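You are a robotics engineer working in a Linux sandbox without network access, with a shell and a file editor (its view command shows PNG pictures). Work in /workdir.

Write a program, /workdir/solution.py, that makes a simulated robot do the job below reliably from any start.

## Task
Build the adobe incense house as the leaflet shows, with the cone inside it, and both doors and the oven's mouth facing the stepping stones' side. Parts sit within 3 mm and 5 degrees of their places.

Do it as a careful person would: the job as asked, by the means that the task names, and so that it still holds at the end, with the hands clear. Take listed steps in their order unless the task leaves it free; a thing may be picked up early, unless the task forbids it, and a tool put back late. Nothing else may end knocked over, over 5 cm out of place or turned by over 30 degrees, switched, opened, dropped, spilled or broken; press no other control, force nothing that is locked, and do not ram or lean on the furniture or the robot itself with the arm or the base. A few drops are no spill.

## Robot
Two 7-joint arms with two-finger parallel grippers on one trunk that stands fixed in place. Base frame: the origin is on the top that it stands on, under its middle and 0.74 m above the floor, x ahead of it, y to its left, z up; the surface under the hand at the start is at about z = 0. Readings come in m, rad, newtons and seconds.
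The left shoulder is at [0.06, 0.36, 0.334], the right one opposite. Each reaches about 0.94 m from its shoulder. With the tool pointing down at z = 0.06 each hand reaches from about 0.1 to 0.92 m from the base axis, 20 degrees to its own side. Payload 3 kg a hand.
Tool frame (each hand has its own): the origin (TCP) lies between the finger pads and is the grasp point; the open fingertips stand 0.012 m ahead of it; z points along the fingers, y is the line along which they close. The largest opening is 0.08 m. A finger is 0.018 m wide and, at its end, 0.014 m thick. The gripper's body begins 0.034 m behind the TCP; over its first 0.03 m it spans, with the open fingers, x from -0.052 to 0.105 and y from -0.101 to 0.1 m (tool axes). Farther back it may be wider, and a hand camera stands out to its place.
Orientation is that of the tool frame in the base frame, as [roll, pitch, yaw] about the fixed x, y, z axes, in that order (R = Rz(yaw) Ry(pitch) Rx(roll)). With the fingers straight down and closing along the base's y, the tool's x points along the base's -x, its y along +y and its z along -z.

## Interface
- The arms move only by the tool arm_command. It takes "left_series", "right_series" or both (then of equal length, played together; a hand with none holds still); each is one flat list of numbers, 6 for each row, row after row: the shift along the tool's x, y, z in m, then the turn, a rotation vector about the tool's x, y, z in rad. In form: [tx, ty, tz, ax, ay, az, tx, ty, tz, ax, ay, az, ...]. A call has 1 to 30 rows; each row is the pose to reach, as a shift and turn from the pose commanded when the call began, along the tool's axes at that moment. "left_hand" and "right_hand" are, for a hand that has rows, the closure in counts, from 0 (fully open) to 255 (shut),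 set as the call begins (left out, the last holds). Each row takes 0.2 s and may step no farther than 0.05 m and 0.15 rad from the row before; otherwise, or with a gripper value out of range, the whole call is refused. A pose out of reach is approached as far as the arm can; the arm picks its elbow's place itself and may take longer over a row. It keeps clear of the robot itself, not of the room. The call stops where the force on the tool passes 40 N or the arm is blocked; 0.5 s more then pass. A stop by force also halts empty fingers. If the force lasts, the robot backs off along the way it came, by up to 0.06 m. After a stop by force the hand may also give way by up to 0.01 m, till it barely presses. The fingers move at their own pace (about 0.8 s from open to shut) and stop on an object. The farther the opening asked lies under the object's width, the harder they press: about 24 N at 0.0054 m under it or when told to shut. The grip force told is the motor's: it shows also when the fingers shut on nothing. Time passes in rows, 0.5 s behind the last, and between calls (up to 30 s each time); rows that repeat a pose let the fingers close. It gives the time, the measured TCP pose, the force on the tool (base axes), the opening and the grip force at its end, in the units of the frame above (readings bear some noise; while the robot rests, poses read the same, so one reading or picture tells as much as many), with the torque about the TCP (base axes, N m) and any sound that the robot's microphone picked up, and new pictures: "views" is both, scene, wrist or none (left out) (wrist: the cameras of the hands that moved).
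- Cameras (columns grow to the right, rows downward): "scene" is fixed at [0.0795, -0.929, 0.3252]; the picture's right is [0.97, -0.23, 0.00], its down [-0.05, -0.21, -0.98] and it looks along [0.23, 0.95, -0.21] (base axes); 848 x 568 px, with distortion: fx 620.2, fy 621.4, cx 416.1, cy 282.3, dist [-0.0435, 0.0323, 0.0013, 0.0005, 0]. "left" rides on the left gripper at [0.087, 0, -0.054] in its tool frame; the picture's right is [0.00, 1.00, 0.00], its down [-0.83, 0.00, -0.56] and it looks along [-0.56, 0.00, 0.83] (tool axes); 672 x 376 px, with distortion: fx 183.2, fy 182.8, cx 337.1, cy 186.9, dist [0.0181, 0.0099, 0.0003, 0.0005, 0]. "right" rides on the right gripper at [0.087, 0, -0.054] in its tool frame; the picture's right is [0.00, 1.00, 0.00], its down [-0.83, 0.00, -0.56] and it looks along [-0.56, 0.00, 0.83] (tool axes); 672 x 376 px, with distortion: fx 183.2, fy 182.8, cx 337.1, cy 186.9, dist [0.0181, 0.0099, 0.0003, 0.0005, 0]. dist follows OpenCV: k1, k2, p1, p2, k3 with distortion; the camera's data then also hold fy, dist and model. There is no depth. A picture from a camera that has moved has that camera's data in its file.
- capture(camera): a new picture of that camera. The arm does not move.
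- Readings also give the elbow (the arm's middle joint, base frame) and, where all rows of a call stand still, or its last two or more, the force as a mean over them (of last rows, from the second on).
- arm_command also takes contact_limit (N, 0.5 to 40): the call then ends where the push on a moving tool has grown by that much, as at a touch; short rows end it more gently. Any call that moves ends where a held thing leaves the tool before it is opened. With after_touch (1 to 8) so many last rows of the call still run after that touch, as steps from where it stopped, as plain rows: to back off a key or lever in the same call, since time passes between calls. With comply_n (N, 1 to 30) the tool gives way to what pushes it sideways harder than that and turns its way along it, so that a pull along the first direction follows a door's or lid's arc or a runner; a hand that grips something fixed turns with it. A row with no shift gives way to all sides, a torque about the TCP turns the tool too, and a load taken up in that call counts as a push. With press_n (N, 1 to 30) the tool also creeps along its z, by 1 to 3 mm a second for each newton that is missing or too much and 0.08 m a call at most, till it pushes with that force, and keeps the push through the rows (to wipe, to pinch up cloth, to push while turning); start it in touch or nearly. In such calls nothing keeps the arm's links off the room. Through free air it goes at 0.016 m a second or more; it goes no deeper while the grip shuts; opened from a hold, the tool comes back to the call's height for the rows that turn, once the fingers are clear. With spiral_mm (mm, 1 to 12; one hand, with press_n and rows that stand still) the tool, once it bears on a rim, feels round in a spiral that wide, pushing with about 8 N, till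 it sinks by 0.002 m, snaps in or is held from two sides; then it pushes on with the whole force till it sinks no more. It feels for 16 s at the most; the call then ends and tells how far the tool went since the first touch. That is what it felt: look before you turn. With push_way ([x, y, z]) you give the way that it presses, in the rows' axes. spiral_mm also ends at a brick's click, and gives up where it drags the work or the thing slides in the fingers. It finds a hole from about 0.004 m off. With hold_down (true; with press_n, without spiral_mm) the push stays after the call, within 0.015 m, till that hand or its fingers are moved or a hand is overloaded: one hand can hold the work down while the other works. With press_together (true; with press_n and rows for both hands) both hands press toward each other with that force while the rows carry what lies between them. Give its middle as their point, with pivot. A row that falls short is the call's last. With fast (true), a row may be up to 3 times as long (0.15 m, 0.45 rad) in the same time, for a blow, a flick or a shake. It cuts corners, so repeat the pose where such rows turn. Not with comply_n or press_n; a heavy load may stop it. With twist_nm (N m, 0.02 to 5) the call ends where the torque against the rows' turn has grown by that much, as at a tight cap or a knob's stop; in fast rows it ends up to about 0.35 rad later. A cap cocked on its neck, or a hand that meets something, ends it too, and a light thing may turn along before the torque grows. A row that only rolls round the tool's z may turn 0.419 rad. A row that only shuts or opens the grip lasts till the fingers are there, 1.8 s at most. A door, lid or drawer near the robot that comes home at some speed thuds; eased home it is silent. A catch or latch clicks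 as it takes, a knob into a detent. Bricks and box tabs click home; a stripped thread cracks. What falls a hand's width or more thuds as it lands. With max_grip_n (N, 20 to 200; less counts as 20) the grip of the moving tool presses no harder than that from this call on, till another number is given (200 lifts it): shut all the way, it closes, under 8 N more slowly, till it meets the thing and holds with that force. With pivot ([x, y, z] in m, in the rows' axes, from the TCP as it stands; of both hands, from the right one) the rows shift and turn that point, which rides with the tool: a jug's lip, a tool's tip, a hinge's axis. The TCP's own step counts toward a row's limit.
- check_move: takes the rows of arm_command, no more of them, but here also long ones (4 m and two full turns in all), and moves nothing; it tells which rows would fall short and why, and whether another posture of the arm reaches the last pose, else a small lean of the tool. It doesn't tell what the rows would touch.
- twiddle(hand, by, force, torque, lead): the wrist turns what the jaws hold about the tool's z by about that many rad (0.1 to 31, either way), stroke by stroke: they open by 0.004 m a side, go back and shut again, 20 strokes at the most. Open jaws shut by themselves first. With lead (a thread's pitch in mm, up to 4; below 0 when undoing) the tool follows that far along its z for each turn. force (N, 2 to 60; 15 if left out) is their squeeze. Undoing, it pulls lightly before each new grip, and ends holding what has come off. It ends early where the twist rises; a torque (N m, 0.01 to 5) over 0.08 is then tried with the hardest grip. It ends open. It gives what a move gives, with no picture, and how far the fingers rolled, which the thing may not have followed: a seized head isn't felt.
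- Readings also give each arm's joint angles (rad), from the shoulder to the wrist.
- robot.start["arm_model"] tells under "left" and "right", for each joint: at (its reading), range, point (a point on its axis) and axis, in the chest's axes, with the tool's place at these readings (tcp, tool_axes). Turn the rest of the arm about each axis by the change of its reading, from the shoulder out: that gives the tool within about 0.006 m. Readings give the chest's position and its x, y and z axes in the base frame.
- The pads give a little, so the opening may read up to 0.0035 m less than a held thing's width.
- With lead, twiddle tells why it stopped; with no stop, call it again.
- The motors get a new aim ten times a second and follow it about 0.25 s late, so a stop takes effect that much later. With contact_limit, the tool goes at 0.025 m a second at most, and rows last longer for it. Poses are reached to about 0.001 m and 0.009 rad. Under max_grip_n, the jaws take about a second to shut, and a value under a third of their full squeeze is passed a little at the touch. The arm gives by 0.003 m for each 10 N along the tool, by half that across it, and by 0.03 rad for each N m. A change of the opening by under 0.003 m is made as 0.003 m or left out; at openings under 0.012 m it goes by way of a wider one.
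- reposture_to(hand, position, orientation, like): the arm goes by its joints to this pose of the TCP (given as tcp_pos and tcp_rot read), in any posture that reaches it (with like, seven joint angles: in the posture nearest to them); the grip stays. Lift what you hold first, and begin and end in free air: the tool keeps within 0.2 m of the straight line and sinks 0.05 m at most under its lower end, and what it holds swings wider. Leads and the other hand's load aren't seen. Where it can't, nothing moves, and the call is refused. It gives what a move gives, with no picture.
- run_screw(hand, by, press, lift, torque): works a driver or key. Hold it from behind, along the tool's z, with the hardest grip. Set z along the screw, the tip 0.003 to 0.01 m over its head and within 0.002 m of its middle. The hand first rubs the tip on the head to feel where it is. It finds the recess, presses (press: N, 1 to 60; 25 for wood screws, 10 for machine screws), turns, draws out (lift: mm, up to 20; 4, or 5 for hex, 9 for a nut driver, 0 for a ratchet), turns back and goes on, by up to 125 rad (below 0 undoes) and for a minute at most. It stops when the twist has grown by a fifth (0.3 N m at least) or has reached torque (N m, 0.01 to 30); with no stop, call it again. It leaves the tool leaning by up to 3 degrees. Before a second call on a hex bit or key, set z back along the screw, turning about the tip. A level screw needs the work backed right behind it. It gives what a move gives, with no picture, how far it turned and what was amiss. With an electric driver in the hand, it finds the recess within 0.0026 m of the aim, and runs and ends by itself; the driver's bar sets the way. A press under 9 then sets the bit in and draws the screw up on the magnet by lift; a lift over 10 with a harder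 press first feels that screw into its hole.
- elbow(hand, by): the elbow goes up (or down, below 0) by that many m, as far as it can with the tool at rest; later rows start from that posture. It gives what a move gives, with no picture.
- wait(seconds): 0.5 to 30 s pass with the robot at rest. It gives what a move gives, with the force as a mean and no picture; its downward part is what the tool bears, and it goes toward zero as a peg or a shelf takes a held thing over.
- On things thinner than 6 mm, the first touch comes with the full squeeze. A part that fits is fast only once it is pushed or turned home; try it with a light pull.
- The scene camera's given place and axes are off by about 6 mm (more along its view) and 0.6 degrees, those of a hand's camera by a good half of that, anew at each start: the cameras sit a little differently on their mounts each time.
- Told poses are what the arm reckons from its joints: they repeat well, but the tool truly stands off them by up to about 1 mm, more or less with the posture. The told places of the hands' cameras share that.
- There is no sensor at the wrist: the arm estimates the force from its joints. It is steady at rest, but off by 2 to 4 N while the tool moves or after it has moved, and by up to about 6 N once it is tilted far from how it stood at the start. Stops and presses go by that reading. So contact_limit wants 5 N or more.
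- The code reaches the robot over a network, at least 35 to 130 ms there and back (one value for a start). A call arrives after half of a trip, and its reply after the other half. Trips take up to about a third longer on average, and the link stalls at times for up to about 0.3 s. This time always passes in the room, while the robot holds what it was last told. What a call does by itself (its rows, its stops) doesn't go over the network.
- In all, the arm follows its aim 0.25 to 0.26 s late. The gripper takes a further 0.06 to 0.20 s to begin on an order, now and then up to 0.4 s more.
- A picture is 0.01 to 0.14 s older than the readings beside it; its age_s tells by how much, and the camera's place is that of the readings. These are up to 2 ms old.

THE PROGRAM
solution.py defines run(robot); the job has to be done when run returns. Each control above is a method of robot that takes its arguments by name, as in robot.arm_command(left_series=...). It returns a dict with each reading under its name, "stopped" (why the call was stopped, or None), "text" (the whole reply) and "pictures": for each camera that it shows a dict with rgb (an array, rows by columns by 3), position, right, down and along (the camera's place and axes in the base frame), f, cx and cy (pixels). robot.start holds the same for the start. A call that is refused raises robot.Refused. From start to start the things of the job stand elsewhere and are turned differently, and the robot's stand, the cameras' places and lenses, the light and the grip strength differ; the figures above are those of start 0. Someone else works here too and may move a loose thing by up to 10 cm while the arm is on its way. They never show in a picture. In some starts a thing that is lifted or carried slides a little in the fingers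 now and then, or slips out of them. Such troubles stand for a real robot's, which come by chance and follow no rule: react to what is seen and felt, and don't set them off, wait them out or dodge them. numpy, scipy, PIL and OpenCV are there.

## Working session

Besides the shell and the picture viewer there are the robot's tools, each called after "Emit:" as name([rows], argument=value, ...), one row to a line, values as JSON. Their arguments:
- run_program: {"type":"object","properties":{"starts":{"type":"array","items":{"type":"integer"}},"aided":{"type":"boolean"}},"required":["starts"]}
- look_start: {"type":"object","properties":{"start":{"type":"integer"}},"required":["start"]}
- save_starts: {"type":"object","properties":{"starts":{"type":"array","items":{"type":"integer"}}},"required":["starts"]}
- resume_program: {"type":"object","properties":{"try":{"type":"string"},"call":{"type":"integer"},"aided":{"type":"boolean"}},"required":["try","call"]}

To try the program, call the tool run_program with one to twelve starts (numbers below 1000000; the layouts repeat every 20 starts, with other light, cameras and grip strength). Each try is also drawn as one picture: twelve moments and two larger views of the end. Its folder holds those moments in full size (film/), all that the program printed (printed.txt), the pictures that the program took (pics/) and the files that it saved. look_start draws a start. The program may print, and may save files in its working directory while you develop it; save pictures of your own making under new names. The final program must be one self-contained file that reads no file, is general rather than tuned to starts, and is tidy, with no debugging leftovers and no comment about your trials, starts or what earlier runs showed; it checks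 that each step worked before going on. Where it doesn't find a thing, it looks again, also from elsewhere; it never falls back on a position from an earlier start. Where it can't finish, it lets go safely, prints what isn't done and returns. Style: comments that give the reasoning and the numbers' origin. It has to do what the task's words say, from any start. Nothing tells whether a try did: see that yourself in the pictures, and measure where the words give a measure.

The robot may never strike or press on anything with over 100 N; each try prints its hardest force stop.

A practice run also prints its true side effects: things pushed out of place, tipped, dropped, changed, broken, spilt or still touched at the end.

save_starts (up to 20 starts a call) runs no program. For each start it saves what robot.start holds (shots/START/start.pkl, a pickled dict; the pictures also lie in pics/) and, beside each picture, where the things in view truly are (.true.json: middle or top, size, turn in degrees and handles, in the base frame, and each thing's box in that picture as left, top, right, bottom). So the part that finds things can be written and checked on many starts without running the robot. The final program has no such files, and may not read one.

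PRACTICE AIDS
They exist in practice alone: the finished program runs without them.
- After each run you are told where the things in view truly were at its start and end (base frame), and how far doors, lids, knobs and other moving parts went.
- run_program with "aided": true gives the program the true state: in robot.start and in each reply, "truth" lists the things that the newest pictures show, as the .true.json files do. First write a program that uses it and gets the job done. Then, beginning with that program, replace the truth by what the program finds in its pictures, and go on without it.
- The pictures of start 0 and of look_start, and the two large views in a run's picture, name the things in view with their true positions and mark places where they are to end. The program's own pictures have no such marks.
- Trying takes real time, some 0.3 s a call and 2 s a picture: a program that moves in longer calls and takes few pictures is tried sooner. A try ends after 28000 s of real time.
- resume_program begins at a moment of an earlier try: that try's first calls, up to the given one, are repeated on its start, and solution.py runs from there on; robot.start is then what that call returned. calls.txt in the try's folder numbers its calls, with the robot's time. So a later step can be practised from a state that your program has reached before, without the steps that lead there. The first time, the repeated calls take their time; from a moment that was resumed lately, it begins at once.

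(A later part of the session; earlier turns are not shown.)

```bash
cd /workdir && wc -l src/*.py && cat build.py && cat src/a_head.py src/i_job.py
```

```text
    58 src/a_head.py
   157 src/b_solids.py
   136 src/c_shapes.py
   285 src/d_view.py
   329 src/e_find.py
   189 src/f_arm.py
   337 src/g_plan.py
   373 src/h_world.py
   541 src/i_job.py
  2405 total
import glob,sys
src=''.join(open(f).read() for f in sorted(glob.glob('/workdir/src/*.py')))
if 'final' in sys.argv:
    src=''.join(l for l in src.splitlines(True) if not l.rstrip().endswith('# DEV'))
else:
    src+=open('/workdir/dev/hook.py').read()
    for f in sys.argv[1:]: src+=open(f).read()
compile(src,'solution.py','exec'); open('/workdir/solution.py','w').write(src); print(len(src.splitlines()),'lines')
import functools
import itertools

import cv2
import numpy as np
from scipy import fft, ndimage
from scipy.spatial import ConvexHull
from scipy.spatial.transform import Rotation

MM = 0.001
DEG = np.pi / 180
SIDE = {"left": 1, "right": -1}
X, Y, Z = np.eye(3)


# ----------------------------------------------------------------------------
# Poses (4 x 4 matrices, metres)
# ----------------------------------------------------------------------------

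def pose(shift=(0, 0, 0), turn=(0, 0, 0)):
    matrix = np.eye(4)
    matrix[:3, :3] = Rotation.from_rotvec(np.array(turn, float)).as_matrix()
    matrix[:3, 3] = shift
    return matrix


def flat_pose(x, y, yaw=0.0, z=0.0):
    return pose((x, y, z), (0, 0, yaw))


def lifted(matrix, height):
    return pose((0, 0, height)) @ matrix


def inverse(matrix):
    return np.linalg.inv(matrix)


def apply(matrix, points):
    return np.asarray(points) @ matrix[:3, :3].T + matrix[:3, 3]


def yaw_of(matrix):
    return np.arctan2(matrix[1, 0] - matrix[0, 1], matrix[0, 0] + matrix[1, 1])


def tilt_of(matrix):
    return np.arccos(np.clip(matrix[2, 2], -1, 1))


def wrap(angle, period=2 * np.pi):
    return (angle + period / 2) % period - period / 2


def unit(vectors):
    return vectors / (np.linalg.norm(vectors, axis=-1, keepdims=True) + 1e-12)




# ----------------------------------------------------------------------------
# The job
# ----------------------------------------------------------------------------

# Stances (x, y, z, heading, pitch; m and degrees) from which the left hand's camera covers its half of
# the work area, mirrored for the right. The second round sees it from other sides.
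SURVEYS = [[(0.42, 0.47, 0.27, 0, -15), (0.45, 0.28, 0.27, 0, -25), (0.45, 0.09, 0.27, 0, -25),
            (0.27, 0.06, 0.2, 0, -30), (0.29, 0.2, 0.2, -20, -30), (0.36, 0.33, 0.2, -80, -10)],
           [(0.38, 0.42, 0.22, 40, -15), (0.36, 0.22, 0.22, 60, -15), (0.36, 0.02, 0.2, -30, -25),
            (0.3, 0.0, 0.2, -160, -5), (0.34, 0.2, 0.2, -140, -5), (0.38, 0.4, 0.22, -120, -5)]]
# A hand camera's mount is off by some millimetres and about half a degree.
MOUNT_SPREAD = np.r_[[5 * MM] * 3, [0.5 * DEG] * 3]
# Tries at a seat: twice where it is seen, then a play's width aside (mm along and across the hand's heading).
NUDGES = [(0, 0), (0, 0), (-0.8, 0), (0.8, 0), (0, 0.8), (0, -0.8), (-1.6, 0), (1.6, 0)]
# Places for a camera (degrees off the side wanted, distance, height): near and low for a part's front,
# higher where it is not known what lies about.
FRONT_EYES = [(off, *place) for off in (0, -20, 20, -40, 40, -60, 60)
              for place in ((0.09, 0.085), (0.1, 0.11), (0.12, 0.14), (0.13, 0.18))]
ROUND_EYES = [(off, *place) for off in (0, -20, 20) for place in ((0.11, 0.15), (0.07, 0.185), (0.11, 0.185), (0.16, 0.21))]


class Load:
    """A part in a hand.

    Its pose there is known best from where it stood. The hand's camera cannot tell distance
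    to better than a millimetre, so its pictures serve only to follow a change."""

    def __init__(self, part, arm, grasp, at, view, others):
        self.part, self.arm, self.grasp = part, arm, grasp
        self.at = self.seen = at  # In the tool's frame: where it is, and where pictures make it seem to be.
        self.trusted = True
        # It swivels about the middle of what the pads cover.
        pad = np.mgrid[-9:10, :1, -6:11].reshape(3, -1).T * MM
        covered = part.shape.distance(apply(inverse(at), pad + (0, grasp.width / 2 - 1.5 * MM, 0))) < 0
        self.pinch = pose(pad[covered].mean(0) if covered.any() else (0, 0, 0))
        self.seen, support = self.fitted(view, others, (1 * MM, 0.3 * MM, 1 * MM), 0.5 * DEG)
        print("     held", f"{support:.2f}", show(self.seen @ inverse(self.at)))  # DEV
        if support < 0.5:
            raise Trouble(f"the {part.name} does not lie in the hand as it should")

    def stance_for(self, goal):
        return stance_of(goal @ inverse(self.at), self.arm.stance[3])

    def fitted(self, view, others, shifts, spin, drop=0.0, swivel=0.0):
        """The pose in the tool's frame that fits the view, from a start that much lower and turned, and its support.

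        It may shift ahead, between the pads and downward, and spin between them."""
        frame = view.tool @ self.pinch @ pose(turn=Y * stance_of(view.tool, 0)[4])
        trial = self.part.moved(frame @ pose(Z * drop, Y * swivel) @ inverse(frame) @ view.tool @ self.seen)
        fit([view], [freedom := Freedom([trial], frame @ pose(Z * drop), shifts, Y * spin)], others)
        return inverse(view.tool) @ trial.at, freedom.support

    def track(self, view, others):
        """Follow the part if it has swivelled or slid; gives the change, in the tool's frame.

        Against another background an outline seems to move by up to a pixel, so a freer fit
        counts only where it is clearly better borne out."""
        seen, support = self.seen, borne_out([view], self.part.moved(view.tool @ self.seen), others)[1]
        tried = [support]  # DEV
        starts = list(itertools.product((0, 5 * MM, 10 * MM), (0, -15 * DEG, 15 * DEG)))
        for shifts, count in (((0, 0, 0), 3), ((0, 0, 3 * MM), 9), ((3 * MM, 0.3 * MM, 3 * MM), 9)):
            for start in starts[:count]:
                if support < 0.85:
                    trial, own = self.fitted(view, others, shifts, 6 * DEG, *start)
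                    tried.append(own)  # DEV
                    if own > support + 0.15:
                        seen, support = trial, own
        change = seen @ inverse(self.seen)
        print(f"     track #{view.number} {support:.2f}", *[f"{x:.2f}" for x in tried[:5]], "" if seen is self.seen else "MOVED " + show(change))  # DEV
        if support < 0.5:
            self.trusted = False
            raise Trouble(f"the {self.part.name} does not lie in the hand as it should")
        self.at, self.seen = change @ self.at, seen
        self.part.at = view.tool @ self.at
        return change


class Builder:
    def __init__(self, robot):
        self.arms = [Arm(robot, hand) for hand in SIDE]
        self.world = World()
        self.load = None
        self.along_fingers = False  # How the hand that is down has to come back up.
        self.refits = dict.fromkeys(SEATS, 0)  # How often a part was found to sit badly.

    # ---- Getting an overview

    def park_at_start(self):
        """Up and away from the leaflets, then aside; the arm that is already farther aside goes first."""
        for arm in sorted(self.arms, key=lambda arm: -arm.side * arm.stance[1]):
            up = raised(arm.stance, arm.home[2])
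            arm.go(up, stance(0.45, *up[1:]), arm.home)
            arm.settle_home()

    def load_of(self, arm):
        return self.load if self.load and self.load.arm is arm else None

    def find_way(self, arm, end, onward=()):
        """A route that is clear of all things and that the arm can follow, and go on from; or None."""
        load = self.load_of(arm)
        obstacles = Obstacles(self.world.apart_from([load.part] if load else []))
        routes = obstacles.routes(arm.stance, end, arm.opening, load and load.part.moved(load.at))
        return next((way for way in itertools.islice(routes, 4) if arm.can_follow(way + list(onward))), None)

    def go_home(self, arm):
        way = self.find_way(arm, arm.home)
        if not way:
            # From above the leaflets the joints can take their own way.
            way = [raised(arm.stance, 0.14), in_corridor(raised(arm.stance, 0.2), 0.36)]
            way.append(raised(way[-1], arm.home[2]))
        arm.go(*way)
        arm.settle_home()

    def sweep(self, arm, stops):
        views = []
        for x, y, z, heading, pitch in stops:
            arm.go(stance(x, y * arm.side, z, heading * arm.side * DEG, pitch * DEG))
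            views.append(arm.look())
        return views

    def calibrate(self, arm, views):
        """Find the plinth, and by three close views of it the camera's true mount; gives those views."""
        _, rough = propose([Overview(view) for view in views], [make("plinth", np.eye(4))], [],
                           WORK_AREA, np.arange(0, 360, 6) * DEG, 1)[0]

        def solve(some_views, at):
            freedom = Freedom([make("plinth", at)], at, (15 * MM, 15 * MM, 0.15 * MM), (0.15 * DEG, 0.15 * DEG, 6 * DEG))
            fit(some_views, [freedom], reaches=(12, 8, 6, 4, 3, 2, 2), mount_spread=MOUNT_SPREAD)
            return freedom.support, freedom.things[0].at, arm.mount.error

        guesses = []
        for at in (rough, rough @ flat_pose(0, 0, np.pi)):
            arm.mount.error = np.eye(4)
            guesses.append(solve(nearest_views(views, [make("plinth", at)], [], 4) or views, at))
        support, at, arm.mount.error = max(guesses, key=lambda guess: guess[0])
        if support < 0.75:
            return None
        # Over the plinth's middle the hand is clear of all else, if the plinth is well away from the leaflets.
        x, y = np.clip(at[0, 3], 0.19, 0.32), at[1, 3] * arm.side
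        arm.go(stance(x, at[1, 3], 0.18, 40 * DEG * arm.side))
        close = self.sweep(arm, [(x, y, 0.1, heading, 0) for heading in (40, -50, -140)])
        arm.go(raised(arm.stance, 0.2))
        support = solve(close, at)[0]
        print("  calibrated", arm.hand, f"{support:.2f}", show(arm.mount.error))  # DEV
        return close if support > 0.85 else None

    def first_survey(self):
        views = []
        for arm in self.arms:
            for attempt in range(4):
                own = self.sweep(arm, SURVEYS[attempt // 2])
                close = self.calibrate(arm, own)
                arm.go(stance(0.42, 0.3 * arm.side, 0.3), arm.home)
                arm.settle_home()
                if close:
                    views += own + close
                    break
            else:
                raise Trouble("the plinth was not found")
        self.world.update(views)

    def survey(self):
        """Look over the whole table again, from a second side too if something is missing; tells whether all is found."""
        for stops in SURVEYS:
            views = []
            for arm in self.arms:
                if not self.load_of(arm):
                    views += self.sweep(arm, stops)
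                    self.go_home(arm)
            self.world.update(views, self.load and self.load.part)
            self.find_strays()
            if self.world.all_found():
                return True
        return False

    def look_round(self, point, eyes=ROUND_EYES, floor=0.127):
        """Views of a place from up to six sides. The floor keeps the fingertips above a long wall that stands on end."""
        views, sides = [], list(np.arange(6) * 60 * DEG)
        for arm in sorted(self.arms, key=lambda arm: -arm.side * point[1]):
            if len(views) < 4 and not self.load_of(arm):
                arm.grip(FULL_OPENING)
                facing = arm.easiest_heading(point) + np.pi
                for side in sorted(sides, key=lambda side: arm.side * wrap(side - facing)):
                    plan = plan_look([arm], point, side, eyes, floor, self.world)
                    if plan:
                        arm.go(*plan[1])
                        views.append(arm.look())
                        sides.remove(side)
                self.go_home(arm)
        return views

    def find_strays(self):
        """Look closely wherever a part is in doubt, or a missing one may lie."""
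        visited = []
        for _ in range(6):
            place = next((place for place in self.world.likely_places()
                          if all(np.linalg.norm((place - other)[:2]) > 0.05 for other in visited)), None)
            if place is None:
                return
            visited.append(place)
            self.world.identify(self.look_round(place), place, self.load and self.load.part)

    def learn_heading(self, part):
        """Look at the part from the side where its front should be, till that is certain; tells whether it is."""
        # The oven's mouth is its only mark, and has to be seen from close by to be measured.
        sure = part.heading_known or (self.world.judge_heading(part) and part.name != "oven")
        sides = []
        while not sure:
            front = yaw_of(part.at) - np.pi / 2
            untried = [side for side in front + np.array([0, 120, -120, 60, -60, 180]) * DEG
                       if all(abs(wrap(side - other)) > 35 * DEG for other in sides)]
            if not untried:
                return False
            sides.append(untried[0])
            plan = plan_look(self.arms, part.centre, untried[0], FRONT_EYES, 0, self.world, self.world.apart_from([part]))
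            if plan:
                arm, way = plan
                arm.grip(FULL_OPENING)
                arm.go(*way[:-1])
                view = arm.look()
                self.world.measure([view], part, False)
                self.world.check_surroundings(view, part)
                if arm.feel(way[-1], 5 * MM):
                    raise Trouble(f"the hand met something beside the {part.name}")
                part.views.append(arm.look())
                self.world.measure(part.views[-1:], part, False)
                sure = self.world.judge_heading(part)
                if sure and part.name == "oven":
                    toward_eye = apply(inverse(part.at), part.views[-1].eye)
                    sure = abs(np.arctan2(toward_eye[0], -toward_eye[1])) < 65 * DEG
                    self.world.measure(part.views[-1:], part)
                arm.go(way[-2])
                self.go_home(arm)
        part.heading_known = True
        return True

    # ---- Taking a part

    def blockers(self, parts):
        """The loose parts without any one of which a hand could get at one of these, nearest first."""
        world = self.world
        others = [other for kind in HOLDS for other in world.loose(kind) if other not in parts]
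        pairs = [(np.linalg.norm(other.centre - part.centre), part, other) for part in parts for other in others]
        for distance, part, other in sorted(pairs, key=lambda pair: pair[0]):
            if distance < 0.2:
                options = [len(pick_options(self.arms, part, Obstacles(world.apart_from(gone)))) for gone in ([part], [part, other])]
                if options[1] > options[0]:
                    yield other

    def fetch(self, seat):
        """Take a part for the seat. Failing a hold that serves there, take it, or what hems it in, to set it aside.

        Parts that have fallen are stood up before all else."""
        world = self.world
        for stray in world.strays(seat.kind):
            plan = plan_transfer(self.arms, [stray], world.free_spots(stray), world)
            if plan:
                return self.take(*plan)
        parts = [part for part in world.loose(seat.kind) if part.upright]
        if not world.loose(seat.kind) or not world.plinth.found:
            raise Trouble(f"the {seat.kind if world.plinth.found else 'plinth'} was not found")
        plan = parts and all(map(self.learn_heading, parts)) and plan_transfer(self.arms, parts, world.goals(seat), world, True)
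        for choice in itertools.chain([parts], ([other] for other in self.blockers(world.loose(seat.kind)))):
            plan = plan or choice and plan_transfer(self.arms, choice, world.free_spots(choice[0]), world)
            if plan:
                return self.take(*plan)
        raise Trouble(f"no arm can take the {seat.kind} where it stands")

    def side_views(self, arm, part):
        """A view from about a quarter turn aside, where there is room: it tells the distance that a first view cannot."""
        here, obstacles = arm.stance, Obstacles(self.world.apart_from([]))
        options = [stance(*part.centre[:2], here[2], here[3] + turn * DEG, pitch * DEG)
                   for turn in (80, -80, 55, -55) for pitch in (0, -15)]
        for at in sorted(options, key=lambda at: arm.strain(at) - abs(at[3] - here[3]) / (10 * DEG)):
            if (arm.strain(at) < np.inf and arm.can_follow([at, here])
                    and all(obstacles.hand_gap(step, arm.opening) > 12 * MM for step in steps_along(here, [at], 0.02, 0.15))):
                arm.go(at)
                view = arm.look()
                arm.go(here)
                return [view]
        return []

    def take(self, part, arm, grasp, way):
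        def target():
            return stance_of(part.at @ grasp.tool, arm.stance[3])

        world, with_heading = self.world, grasp.turning or part.name not in SEEM_ROUND
        arm.grip(grasp.wide)
        arm.go(*way)
        views = [arm.look()]
        world.measure(views, part, with_heading)
        world.check_surroundings(views[0], part)
        views += self.side_views(arm, part)
        world.measure(views, part, with_heading)
        hover, lift = grasp.hover(target()), target() + part.lift * RISE
        if not arm.can_follow([hover, target(), lift, grasp.lifted_clear(lift, part.moved(inverse(grasp.tool)))]):
            raise Trouble(f"the {part.name} is out of the {arm.hand} arm's reach")
        self.along_fingers = grasp.along_fingers
        arm.go(hover)
        if arm.feel(target(), 5 * MM):
            raise Trouble(f"the hand met something on its way down to the {part.name}")
        world.measure(views + [arm.look()], part, with_heading)
        arm.trim(target())
        # Closing centres the part between the pads; the rest of the offset stays.
        off = (inverse(arm.tool) @ part.at @ grasp.tool)[:3, 3] * (1, 0, 1)
        arm.grip(0)
        print("   grip", part.name, arm.opening, arm.reply[arm.hand + "_grip_force"], arm.reply[arm.hand + "_wrist_force"])  # DEV
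        part.in_doubt = True
        # The pads give by up to 3.5 mm.
        if not -4.5 * MM < arm.opening - grasp.width < 2 * MM:
            raise Trouble(f"the fingers closed to {arm.opening / MM:.1f} mm on the {part.name}")
        self.load = load = Load(part, arm, grasp, pose(off) @ inverse(grasp.tool), arm.look(), world.apart_from([part]))
        part.base, part.views, part.in_doubt = None, [], False
        self.along_fingers &= not grasp.turning
        arm.go(arm.stance + part.lift * RISE, step=4 * MM)
        arm.go(grasp.lifted_clear(arm.stance, part.moved(load.at)), step=20 * MM)
        self.along_fingers = False

    # ---- Setting a part down

    def carry(self, goals):
        """Bring the load over the easiest of some goals; gives its pose there, or None if none is in reach."""
        load, arm = self.load, self.load.arm
        placing = Placing(goals, Obstacles(self.world.apart_from([load.part])))
        options = list(placing.options(arm, load.part, load.grasp, inverse(load.at)))
        attempts = Attempts([cost + abs(place[3] - arm.stance[3]) / np.pi for cost, _, place in options], 12)
        for attempt in attempts:
            _, goal, place = options[attempt]
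            way = self.find_way(arm, over_place(load.part.moved(load.at), place, self.world), [place])
            if way:
                arm.go(*way)
                return goal
            attempts.shun([arm] * len(options), [option[2] for option in options])
        return None

    def line_up(self, seat=None):
        """Measure how the load lies in the hand, and where its seat is; gives the view and the load's change."""
        load, world = self.load, self.world
        view = load.arm.look()
        change = load.track(view, world.apart_from([load.part]))
        if seat and load.part.at[2, 3] > world.goal(seat)[2, 3] + seat.depth:
            world.measure_house(view)
            world.measure_guides(view, seat)
        elif seat:
            # Lower down, the load may be pushing the guides aside.
            world.measure_house(view, world.guides(seat))
        return view, change

    def bring_over(self, seat):
        """Carry the load over its seat; gives the turn with which it goes in, or None if it cannot be set in from this hold."""
        for _ in range(3):
            goal = self.carry(self.world.goals(seat))
            if goal is None:
                break
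            turn = inverse(self.world.goal(seat)) @ goal
            if np.allclose(self.line_up(seat)[1], np.eye(4)):
                return turn
        return None

    def seat_load(self, seat, turn):
        """Lower the load into its seat, and where it catches on the rim, raise it and try a little aside."""
        load, arm, world = self.load, self.load.arm, self.world

        def over_seat(height):
            aside = apply(flat_pose(0, 0, arm.stance[3]), (*nudge, 0)) * MM + world.plinth.at[:3, 1] * give_way
            return load.stance_for(pose(aside + (0, 0, height)) @ world.goal(seat) @ turn)

        # A short wall goes down between the long ones, which topple if they are pushed 2 mm at the foot.
        # Higher up they only lean, so it stops twice to see that, and gives way.
        between_walls = seat.kind == "short wall"
        stops, nudges = ([30 * MM, 10 * MM], NUDGES[1:6]) if between_walls else ([], NUDGES[1:])
        nudge, give_way, upright, caught = NUDGES[0], 0.0, None, False
        height = seat.depth + 4 * MM
        arm.go(raised(over_seat(height), arm.stance[2]))
        if arm.feel(over_seat(height), 5 * MM):
            raise Trouble(f"the {seat.name} met something above its place")
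        while nudges or not caught:
            view, change = self.line_up(seat)
            if caught:
                # The rim has tipped up the side that caught on it, if the part has swivelled at all.
                side = np.sign(change[0, 2]) * (abs(change[0, 2]) > 1.5 * DEG)
                nudge = nudges.pop(np.argmin([rank - 4 * side * along for rank, (along, _) in enumerate(nudges)]))
            if between_walls:
                spread = world.wall_spread(view)
                upright = spread if upright is None else upright
                lean = spread - upright
                print("     lean", lean * 1000)  # DEV
                if lean.max() > 1 * MM:
                    give_way += (1, -1)[lean.argmax()] * (lean.max() * (height + 2 * MM) / (60 * MM) + 0.4 * MM)
            arm.trim(over_seat(height))
            aim = next((stop for stop in stops if stop < height - 5 * MM), -1.5 * MM)
            arm.feel(over_seat(aim), 2.5 * MM if aim > 0 else 1 * MM)
            left = arm.stance[2] - over_seat(0)[2]
            print(f"   lowered {seat.name}: {left / MM:.1f} mm left", nudge, f"{give_way / MM:.1f}")  # DEV
            if left < 1.5 * MM:
                return
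            caught = left > aim + 3 * MM
            height = left + 3 * MM if caught else aim
            if caught:
                arm.go(over_seat(height), step=2 * MM)
        load.trusted = False
        raise Trouble(f"the {seat.name} does not go in")

    def let_go(self, at, base, lift):
        """Open the fingers, which lets the part settle to the pose `at`, and rise."""
        load, arm, part = self.load, self.load.arm, self.load.part
        part.at, part.level, part.base, part.lift = at, at[2, 3], base, lift
        arm.grip(load.grasp.loose)
        self.load = None
        arm.go(raised(arm.stance, arm.stance[2] + 40 * MM, load.grasp.turning), step=5 * MM)

    def set_aside(self):
        """Set the load on open table, to be taken anew."""
        load, arm, part, world = self.load, self.load.arm, self.load.part, self.world
        goal = self.carry(world.free_spots(part))
        if goal is None:
            raise Trouble(f"there is no free spot for the {part.name}")
        if not world.is_bare([self.line_up()[0]], part, apply(goal, part.shape.centre)):
            raise Trouble(f"something is on the spot meant for the {part.name}")
        arm.feel(load.stance_for(lifted(goal, 12 * MM)), 5 * MM)
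        self.line_up()
        # A part that has slid in the fingers unseen touches down early.
        arm.feel(load.stance_for(lifted(goal, -3 * MM)), 1 * MM)
        if arm.stance[2] - load.stance_for(goal)[2] > 12 * MM:
            raise Trouble(f"the {part.name} met something above the table")
        held = arm.tool @ load.at
        if load.grasp.turning or not load.trusted:
            self.let_go(held, None, FREE_LIFT)
            part.in_doubt = True
        else:
            self.let_go(flat_pose(*held[:2, 3], yaw_of(held)), None, FREE_LIFT)
            part.heading_known &= part.name != "oven"
            part.views = [arm.look()]
            world.measure(part.views, part, part.name not in SEEM_ROUND)
        self.go_home(arm)
        if part.in_doubt:
            self.find_strays()

    def check_seat(self, view, seat, part):
        """Take the part as seated if the view shows it so; otherwise it stays loose, to be set in anew."""
        world = self.world
        world.measure_house(view, [part])
        # A part that went all the way down lies within its seat's play, which is large only along a beam.
        shifts = np.array([2 if part.name == "beam" else 0.7, 0.7, 0.3]) * MM
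        turns = np.array([1, 1, 0 if part.name in SEEM_ROUND else 2]) * DEG
        fit([view], [freedom := Freedom([part], part.at @ pose(part.shape.centre), shifts, turns)], world.apart_from([part]))
        record("seated", view, world, [freedom])  # DEV
        print(f"   seated {seat.name}: {world.misfit(seat, part):.2f}", show(inverse(world.plinth.at @ seat.at) @ part.at))  # DEV
        if freedom.support < 0.5:
            part.in_doubt = True
            raise Trouble(f"the {seat.name} is not seen in its place")
        # The first tries leave a margin for the measurement's error.
        if world.misfit(seat, part) < (0.75 if self.refits[seat] < 2 else 1):
            world.seated[seat.name] = part
        else:
            self.refits[seat] += 1
            print(f"The {seat.name} sits too far off its place; setting it in anew.")

    # ---- The leaflet's steps

    def advance(self, seat):
        """Take a part and set it in the seat, or else aside."""
        if not self.load:
            self.fetch(seat)
        load, arm, part = self.load, self.load.arm, self.load.part
        ready = part.name == seat.kind and part.heading_known and load.trusted and load.grasp.exact
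        turn = self.bring_over(seat) if ready else None
        if turn is None:
            return self.set_aside()
        self.seat_load(seat, turn)
        held = arm.tool @ load.at
        self.let_go(flat_pose(*held[:2, 3], yaw_of(held), self.world.goal(seat)[2, 3]), self.world.plinth, seat.depth + 5 * MM)
        self.check_seat(arm.look(), seat, part)
        self.go_home(arm)

    def withdraw(self, arm):
        """Back out of wherever the hand is and go home, with the load if it is still there."""
        load = self.load_of(arm)
        if load and arm.opening < load.grasp.width - 4.5 * MM:
            print(f"The {load.part.name} has slipped out of the fingers.")
            load.part.at = arm.tool @ load.at
            self.world.lose(load.part)
            self.load = load = None
        if np.linalg.norm(arm.stance[:3] - arm.home[:3]) > 0.02:
            arm.setbacks.append(arm.stance)
            if not load and arm.reply[arm.hand + "_grip_force"] > 5:
                arm.grip(min(arm.opening + 8 * MM, FULL_OPENING))
            if arm.stance[2] < 0.17:
                low = arm.stance + FREE_LIFT * RISE
                arm.go(low, raised(low, max(0.11, low[2] + 0.02), self.along_fingers), step=8 * MM)
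            self.along_fingers = False
            self.go_home(arm)
        if load:
            load.part.at = arm.tool @ load.at

    def build(self):
        self.park_at_start()
        self.first_survey()
        patience, troubled = dict.fromkeys(SEATS, 24), not self.world.all_found()
        while self.world.open_seats() and patience[self.world.open_seats()[0]] > 0:
            seat = self.world.open_seats()[0]
            patience[seat] -= 1
            print("==", seat.name, max(arm.reply["time_s"] for arm in self.arms))  # DEV
            try:
                if troubled:
                    for arm in self.arms:
                        self.withdraw(arm)
                    if not self.survey():
                        patience[seat] -= 6
                else:
                    self.advance(seat)
                troubled = False
            except Trouble as trouble:
                print(f"Looking again: {trouble}.")
                patience[seat] -= 1
                troubled = True

    def leave(self):
        """Put down what is still held, and take the hands away."""
        for _ in range(4):
            try:
                for arm in self.arms:
                    self.withdraw(arm)
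                if self.load:
                    self.set_aside()
                return
            except Trouble as trouble:
                print(f"While clearing away: {trouble}.")


def run(robot):
    builder = Builder(robot)
    try:
        builder.build()
    except Trouble as trouble:
        print(f"Giving up: {trouble}.")
    builder.leave()
    missing = [seat.name for seat in builder.world.open_seats()]
    print("Not done: " + ", ".join(missing) + "." if missing else "The house is built.")
```

```bash
cd /workdir && cat src/h_world.py
```

```text
# ----------------------------------------------------------------------------
# What is on the table, and where each part belongs
# ----------------------------------------------------------------------------

WORK_AREA = (0.0, 0.62, -0.56, 0.55)
FREE_LIFT = 12 * MM
# Parts whose outline fits at several headings, though only one of them is right.
LOOK_ALIKE_WAYS = {"door wall": 2, "roof": 2, "room": 4, "oven": 24, "cactus": 2}
# The things to find, large ones first, and what lies in the slots of each (kind, x, y, z in mm).
INVENTORY = [("leaflet", []), ("leaflet", []), ("plinth", []),
             ("rack", [("door wall", 0, -44, 9), ("plain wall", 0, 0, 9), ("short wall", -36, 44, 9), ("short wall", 36, 44, 9)]),
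             ("board", [("beam", 0, y, 14) for y in (-38, 0, 38)]),
             ("barrel", []), ("roof", []), ("room", []), ("cactus", []), ("oven", []), ("holder", []), ("chimney", []), ("cone", [])]
# A leaflet is found by its lower edge: paper on one side, table on the other.
LEAFLET_FOOT = Shape([block((-24, 24), (-235, 235), (0, 4), "table"), block((0, 25), (-210, 210), (0, 4), "cream")])
# Beyond the work area stand other kits, which are not looked at, with their leaflets at the back.
UNSURVEYED = [Thing("unsurveyed", Shape([block((0, 900), ys, (0, 120), ""), block((450, 900), ys, (0, 265), "")]), np.eye(4))
              for ys in ((-900, -590), (590, 900))]


class Seat:
    """A place in the house: the pose in the plinth's frame, and how deep the part sinks in there.

    Guides are the parts that bound it along the plinth's x and y. They have play of their own,
    so the seat goes with them."""

    def __init__(self, name, kind, at, z, depth, turn=0, guides=((), ())):
        self.name, self.kind, self.depth, self.guides = name, kind, depth * MM, guides
        self.at = flat_pose(at[0] * MM, at[1] * MM, turn * DEG, z * MM)
        ways = 24 if kind in ROUND else 1 if kind in LOOK_ALIKE_WAYS else 2
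        self.turns = [flat_pose(0, 0, 2 * np.pi * way / ways) for way in range(ways)]


def in_house(x, y):
    return HOUSE_AT[0] + x, HOUSE_AT[1] + y


LONG_WALLS, SHORT_WALLS = ("door wall", "plain wall"), ("left wall", "right wall")
# The leaflet's steps, in its order. In the 14 mm plinth the slots are 6 mm deep, the round recesses 7 mm.
SEATS = [
    Seat("incense holder", "holder", HOUSE_AT, 7, 7),
    Seat("incense cone", "cone", HOUSE_AT, 15, 8, guides=(["incense holder"],) * 2),
    Seat("door wall", "door wall", in_house(0, -33), 8, 6),
    Seat("plain wall", "plain wall", in_house(0, 33), 8, 6),
    Seat("left wall", "short wall", in_house(-51, 0), 8, 66.7, 90, ((), LONG_WALLS)),
    Seat("right wall", "short wall", in_house(51, 0), 8, 66.7, 90, ((), LONG_WALLS)),
    Seat("left beam", "beam", in_house(-26, 0), 54, 20.7, 90, (LONG_WALLS, ())),
    Seat("right beam", "beam", in_house(26, 0), 54, 20.7, 90, (LONG_WALLS, ())),
    Seat("middle beam", "beam", in_house(0, 0), 54, 20.7, 90, (LONG_WALLS, ())),
    Seat("flat roof", "roof", HOUSE_AT, 64, 10.7, guides=(SHORT_WALLS, LONG_WALLS)),
    Seat("upper room", "room", in_house(*BLOCK_AT), 70.4, 14.2, guides=(["flat roof"],) * 2),
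    Seat("chimney pot", "chimney", in_house(*SPIGOT_AT), 70.4, 9.3, guides=(["flat roof"],) * 2),
    # The oven before the cactus, which would be in the hand's way.
    Seat("dome oven", "oven", OVEN_AT, 7, 7),
    Seat("cactus", "cactus", CACTUS_AT, 7, 7),
]


class Item(Thing):
    """A thing of the job, and what is known of it."""

    def __init__(self, kind, at, base=None):
        super().__init__(kind, SHAPES[kind], at)
        self.base = base  # The item that it stands on and moves with.
        self.level = at[2, 3]  # The height of what it stands on.
        self.found = False
        self.in_doubt = False  # It may have left its place or fallen over, and needs a close look.
        self.lift = FREE_LIFT  # How far it has to go straight up before it is free.
        self.views = []  # The views that show it where it is now.
        self.heading_known = kind not in LOOK_ALIKE_WAYS

    @property
    def upright(self):
        return tilt_of(self.at) < 6 * DEG


def at_rest(part, bases):
    """A fitted pose without its noise: square to the table if it nearly is, and on what it nearly touches.

    A beam's roll and a round part's spin cannot be seen, and are set level."""
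    axes, middle = part.at[:3, :3], part.shape.centre
    if part.name == "beam":
        axes = axes @ pose(turn=X * np.arctan2(-axes[2, 1], axes[2, 2]))[:3, :3]
    elif part.name in ROUND + ("oven",) and abs(axes[2, 2]) < 0.99:
        axes = axes @ flat_pose(0, 0, np.arctan2(-axes[2, 0], axes[2, 1]))[:3, :3]
    up = axes @ axes[2].round()
    if np.linalg.norm(up - Z) < 2.5 * DEG:
        axes = pose(turn=np.cross(up, Z))[:3, :3] @ axes
    at = pose(part.centre, Rotation.from_matrix(axes).as_rotvec()) @ pose(-middle)
    points = part.moved(at).points
    gap = np.min(points[:, 2] - top_heights(bases, points))
    return lifted(at, -gap) if abs(gap) < 2 * MM else at


class World:
    def __init__(self):
        self.items, self.seated = [], {}
        self.views, self.overviews = [], []  # Of the latest survey.
        self.chance = np.random.default_rng(0)
        for kind, riders in INVENTORY:
            # Until it is found, a thing is as likely to be anywhere round the middle of the work area.
            base = Item(kind, flat_pose(np.mean(WORK_AREA[:2]), 0))
            self.items += [base] + [Item(name, base.at @ pose(np.array(at) * MM), base) for name, *at in riders]
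        self.parts = [item for item in self.items if item.name in HOLDS]
        self.plinth = next(item for item in self.items if item.name == "plinth")

    def apart_from(self, things):
        return [item for item in self.items if item.found and item not in things] + UNSURVEYED

    def occluders(self, things):
        return [thing for thing in self.apart_from(things) if thing not in UNSURVEYED]

    def group(self, base):
        return [base] + [item for item in self.items if item.base is base]

    def loose(self, kind):
        """The parts of a kind that are yet to be placed; one that sits badly in the house comes before all others."""
        parts = [item for item in self.items if item.name == kind and item.found and item not in self.seated.values()]
        return [part for part in parts if part.base is self.plinth] or parts

    def strays(self, kind):
        """Parts that have fallen over, or lie on the plinth out of their turn; the topmost first."""
        return sorted((part for part in self.parts if part.found and part not in self.seated.values()
                       and (not part.upright or part.base is self.plinth and part.name != kind)), key=lambda part: -part.centre[2])

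    def all_found(self):
        return all(item.found for item in self.parts + [self.plinth])

    def open_seats(self):
        return [seat for seat in SEATS if seat.name not in self.seated]

    def goal(self, seat):
        """Where the seat is now, in the base frame."""
        at = seat.at.copy()
        for axis, guides in enumerate(seat.guides):
            shifts = [(inverse(self.plinth.at) @ self.seated[other.name].at - other.at)[axis, 3]
                      for other in SEATS if other.name in guides and other.name in self.seated]
            at[axis, 3] += np.mean(shifts) if shifts else 0
        return self.plinth.at @ at

    def guides(self, seat):
        return [part for name, part in self.seated.items() if any(name in names for names in seat.guides)]

    def goals(self, seat):
        return [(0, self.goal(seat) @ turn) for turn in seat.turns]

    def is_bare(self, views, part, point):
        """Whether the views show nothing but table where the part would stand, and round it."""
        radius = part.shape.radius / MM + 12
        patch = Thing("patch", Shape([turned([(radius, 0), (radius, 0.5)], "shaded table", sides=12)]), flat_pose(*point[:2]))
        area, share = colour_match(views, [patch], self.apart_from([])).get("shaded table", (0, 0))
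        return area > 100 and share > 0.8

    def free_spots(self, part):
        """Goals (cost, pose) on open table; turned as in the house, the part is easiest to take on from there."""
        obstacles = Obstacles(self.apart_from([]))
        radius = part.shape.radius / MM
        probe = Shape([turned([(radius, 0), (radius, 10)], "", sides=12)])
        ranked = []
        for x, y in itertools.product(np.arange(0.2, 0.45, 0.02), np.arange(-0.32, 0.46, 0.02)):
            room = obstacles.gap([Thing("probe", probe, flat_pose(x, y))], 70 * MM, table=False)
            if room > 25 * MM:
                ranked.append(((70 * MM - room) / (20 * MM) + np.hypot(x - 0.32, y / 2) / 0.08, x, y))
        spots = []
        for cost, x, y in sorted(ranked):
            if len(spots) < 7 and all(np.hypot(x - a, y - b) > 0.07 for _, a, b in spots):
                spots += [(cost, x, y)] * int(self.is_bare(self.views, part, (x, y)))
        yaw = yaw_of(self.plinth.at)
        # A little chance keeps a part from going to and fro between two spots, neither of which serves.
        return [(cost + abs(turn) / 45 * (part.upright and part.name in LOOK_ALIKE_WAYS) + self.chance.uniform(0, 2),
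                 flat_pose(x, y, yaw + turn * DEG)) for cost, x, y in spots for turn in range(-180, 180, 30)]

    def misfit(self, seat, part):
        """How far a part is off its seat, as a share of the 3 mm and 5 degrees that are allowed."""
        offs = [inverse(self.plinth.at @ seat.at @ turn) @ part.at for turn in seat.turns]
        centre = part.shape.centre
        off = min(offs, key=lambda matrix: abs(yaw_of(matrix)))
        angle = tilt_of(off) if part.name in ROUND else Rotation.from_matrix(off[:3, :3]).magnitude()
        return max(np.linalg.norm(apply(off, centre) - centre) / (3 * MM), angle / (5 * DEG))

    def update(self, views, held=None):
        """Check all that is known against a survey's views, and search them for the rest."""
        self.views, self.overviews = views, [Overview(view) for view in views]
        groups = [self.group(item) for item in self.items if item.base is None and item is not held]
        moved = [group for group in groups if group[0].found and not self.still_there(views, group)]
        for group in moved:
            print("  not where it was:", group[0].name)  # DEV
            group[0].in_doubt = group[0].name in HOLDS
            for item in group:
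                item.found = False
        for group in groups:
            if not group[0].found:
                self.search(group)
        for group in moved:
            # A base that is found nowhere else has lost some of what it carried, or lies under it.
            for item in group:
                item.found |= group[0].name not in HOLDS
        for part in self.items:
            if part.found and part.base and not self.shown(views, part):
                print("  has left its base:", part.name)  # DEV
                part.in_doubt = True

    def still_there(self, views, group):
        trial, others = [item.moved(item.at) for item in group], self.apart_from(group)
        showing = nearest_views(views, trial, others, 5)
        if not showing or group[0].name == "leaflet":
            return True
        if settle(showing, trial, others) < 0.62:
            return False
        for item, fitted in zip(group, trial):
            item.at = fitted.at
        return True

    def shown(self, views, part):
        """Whether the views leave the part's pose unrefuted. Chance edges bear out up to half of an outline."""
        others = self.apart_from([part])
        seen, support = borne_out(nearest_views(views, [part], others, 5), part, others)
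        print(f"     shown {part.name} {seen:.0f} {support:.2f}")  # DEV
        return seen < 50 or support > 0.6

    def search(self, group):
        base = group[0]
        level = flat_pose(*base.at[:2, 3], yaw_of(base.at)) if len(group) > 1 else base.at
        template = [item.moved(inverse(level) @ item.at) for item in group]
        others = self.occluders(group)
        if base.name == "leaflet":
            # A leaflet is only to be kept clear of, so a poorer fit will do.
            needed = 0.45
            trial, support = locate(self.overviews, template, others, (0.35, 0.62, -0.9, 0.4), np.arange(-15, 16, 3) * DEG,
                                    [Thing("leaflet", LEAFLET_FOOT, np.eye(4))])
        else:
            needed = 0.66
            turns = [0] if base.name in ROUND + ("oven",) else np.arange(0, 360, 10) * DEG
            trial, support = locate(self.overviews, template, others, WORK_AREA, turns)
        print("  search", base.name, f"{support:.2f}", show(trial[0].at) if trial else None)  # DEV
        if support < needed:
            return
        for item, fitted in zip(group, trial):
            item.at, item.found, item.views = fitted.at, True, list(self.views)
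            item.heading_known = item.name not in LOOK_ALIKE_WAYS or item in self.seated.values()
        base.level, base.lift = 0.0, FREE_LIFT

    def likely_places(self):
        """Where a close look is due: at each part in doubt, then wherever a lost one may lie."""
        yield from (part.centre * (1, 1, 0) for part in self.parts if part.found and part.in_doubt)
        for part in self.parts:
            if not part.found:
                yield from colour_spots(self.overviews, part, self.occluders([]))
                yield part.centre * (1, 1, 0)

    def lose(self, part):
        part.found, part.in_doubt, part.base = False, True, None
        self.seated = {name: other for name, other in self.seated.items() if other is not part}

    def identify(self, views, point, held):
        """Sort out what lies round a point, from close views of it."""
        def away(thing):
            return np.linalg.norm((thing.centre - point)[:2])

        for base in self.items:
            if base.found and base.name not in HOLDS and away(base) < 0.2:
                self.still_there(views, self.group(base))
        for part in self.parts:
            if part.found and part is not held and away(part) < 0.15:
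                if (part.in_doubt and away(part) < 0.06) or not self.shown(views, part):
                    self.confirm(views, part)
        overviews = [Overview(view) for view in views]
        while lost := {part.name: part for part in sorted(self.parts, key=away, reverse=True) if not part.found}:
            # The clearest is taken first, and then counts as hiding part of the others.
            results = [(*recognise(overviews, part, self.occluders([]), point), part) for part in lost.values()]
            print("  identify", show(pose(point)), *[f"| {p.name} {e:.0f} {s:.2f} {show(t.at) if t else ''}" for e, s, t, p in results])  # DEV
            evidence, support, trial, part = max(results, key=lambda result: result[0] * (result[1] > 0.7))
            if support <= 0.7 or evidence < 25:
                break
            part.heading_known = part.name not in LOOK_ALIKE_WAYS
            self.register(views, part, trial)
            # Seen from one side only, a pose is not to be trusted yet.
            part.in_doubt = away(part) > 0.06

    def confirm(self, views, part):
        """Keep a part that is still on its base, if perhaps nudged; any other has to be recognised anew."""
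        trial, base = part.moved(part.at), part.base
        fit(views, [freedom := Freedom([trial], pose(part.centre), [2 * MM] * 3, [3 * DEG] * 3)], self.apart_from([part]))
        print(f"  confirm {part.name} {freedom.seen:.0f} {freedom.support:.2f}", show(trial.at @ inverse(part.at)))  # DEV
        self.lose(part)
        if base and freedom.support > 0.7:
            self.register(views, part, trial)

    def register(self, views, part, trial):
        """Take a part as lying like the trial, on the base that is under it, and in a seat if it sits there."""
        bases = [item for item in self.items if item.found and item.name in ("plinth", "rack", "board")]
        part.at = at = at_rest(trial, bases)
        part.level, part.lift, part.views = at[2, 3], FREE_LIFT, list(views)
        part.found, part.in_doubt = True, False
        part.base = next((base for base in bases if top_heights([base], part.centre[None])[0] > 0), None)
        if part.upright and not part.heading_known:
            part.heading_known = self.judge_heading(part) and part.name != "oven"
        for seat in self.open_seats():
            if seat.kind == part.name and np.linalg.norm((self.goal(seat) - at)[:3, 3]) < 15 * MM:
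                part.lift = seat.depth + 5 * MM
                if part.heading_known and self.misfit(seat, part) < 0.85:
                    self.seated[seat.name] = part
        print("  registered", part.name, show(part.at), part.base and part.base.name, part in self.seated.values())  # DEV

    def judge_heading(self, part):
        """Turn the part to the heading that its views bear out; tells whether they leave no doubt."""
        others = self.apart_from([part])
        views = nearest_views(part.views, [part], others, 6)
        margin = heading_margin(views, part, others, LOOK_ALIKE_WAYS[part.name])
        settle(views, [part], others)
        print("  heading", part.name, f"{margin:.0f}", show(part.at))  # DEV
        # Wrong headings lead by up to 5, from noise alone.
        return margin > 14

    def measure(self, views, part, with_heading=True):
        """Fit a resting part to close views."""
        before = part.at
        part.at = lifted(before, part.level - before[2, 3])
        freedom = Freedom([part], pose(part.centre), (5 * MM, 5 * MM, 0.7 * MM), (0, 0, 8 * DEG * with_heading))
        fit(views, [freedom], self.apart_from([part]))
        record("measure " + part.name, views[-1], self, [freedom])  # DEV
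        # The newest view counts by itself too: the part may have been moved since the others were taken.
        seen, support = borne_out(views[-1:], part, self.apart_from([part]))
        print(f"       newest {seen:.0f} {support:.2f}")  # DEV
        if freedom.support < 0.6 or (seen > 25 and support < 0.5):
            part.at, part.in_doubt = before, True
            raise Trouble(f"the {part.name} is not where it was seen")

    def measure_house(self, view, without=()):
        """Fit the plinth and all on it to a view, and make sure that each large part is still there."""
        house = [item for item in self.group(self.plinth) if item not in without]
        whole = Freedom(house, self.plinth.at, (3 * MM, 3 * MM, 1 * MM), np.array([0.3, 0.3, 2]) * DEG)
        before = [item.at for item in house]
        fit([view], [whole], self.apart_from(house))
        record("house", view, self, [whole])  # DEV
        if whole.support < 0.6:
            for item, at in zip(house, before):
                item.at = at
            raise Trouble("the plinth is not where it was seen")
        for part in house[1:]:
            outline = visible_outline(view, part, self.apart_from([part]))
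            # Chance edges bear out up to half of an outline; a true one has over 80 %.
            if len(outline[0]) > 100 and np.mean(measure_edges(view, part, outline, 2.5)[2] > 0) < 0.6:
                part.in_doubt = True
                raise Trouble(f"the {part.name} is no longer in its place")

    def measure_guides(self, view, seat):
        guides = self.guides(seat)
        if guides:
            freedoms = [Freedom([guide], guide.at, (0.4 * MM, 0.4 * MM, 0), (0, 0, 0.4 * DEG)) for guide in guides]
            fit([view], freedoms, self.apart_from(guides), (2.5, 2))
            record("guides", None, self, freedoms)  # DEV

    def wall_spread(self, view):
        """How far out the top of each long wall leans from the house's middle."""
        walls = [self.seated[name] for name in LONG_WALLS]
        trials = [wall.moved(wall.at) for wall in walls]
        freedoms = [Freedom([trial], trial.at @ pose((0, 0, 6 * MM)), (0, 0, 0), (3 * DEG, 0, 0)) for trial in trials]
        fit([view], freedoms, self.apart_from(walls))
        tops = [apply(inverse(self.plinth.at) @ trial.at, (0, 0, 66 * MM)) for trial in trials]
        return np.abs(np.array(tops)[:, 1] - HOUSE_AT[1] * MM)

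    def check_surroundings(self, view, part):
        """Someone may have moved a neighbour, perhaps into the hand's way."""
        for base in self.items:
            if base.found and base.base is None and base is not part and base.name not in ("leaflet", "barrel"):
                group = self.group(base)
                area, share = max(colour_match([view], group, self.apart_from(group)).values(), default=(0, 1))
                if area > 150 and share < 0.6: print(f"     neighbour {base.name} {area:.0f} {share:.2f}")  # DEV
                if area > 150 and share < 0.15 and np.linalg.norm(base.centre - view.eye) < 0.35:
                    raise Trouble(f"the {base.name} is not where it was seen")
```

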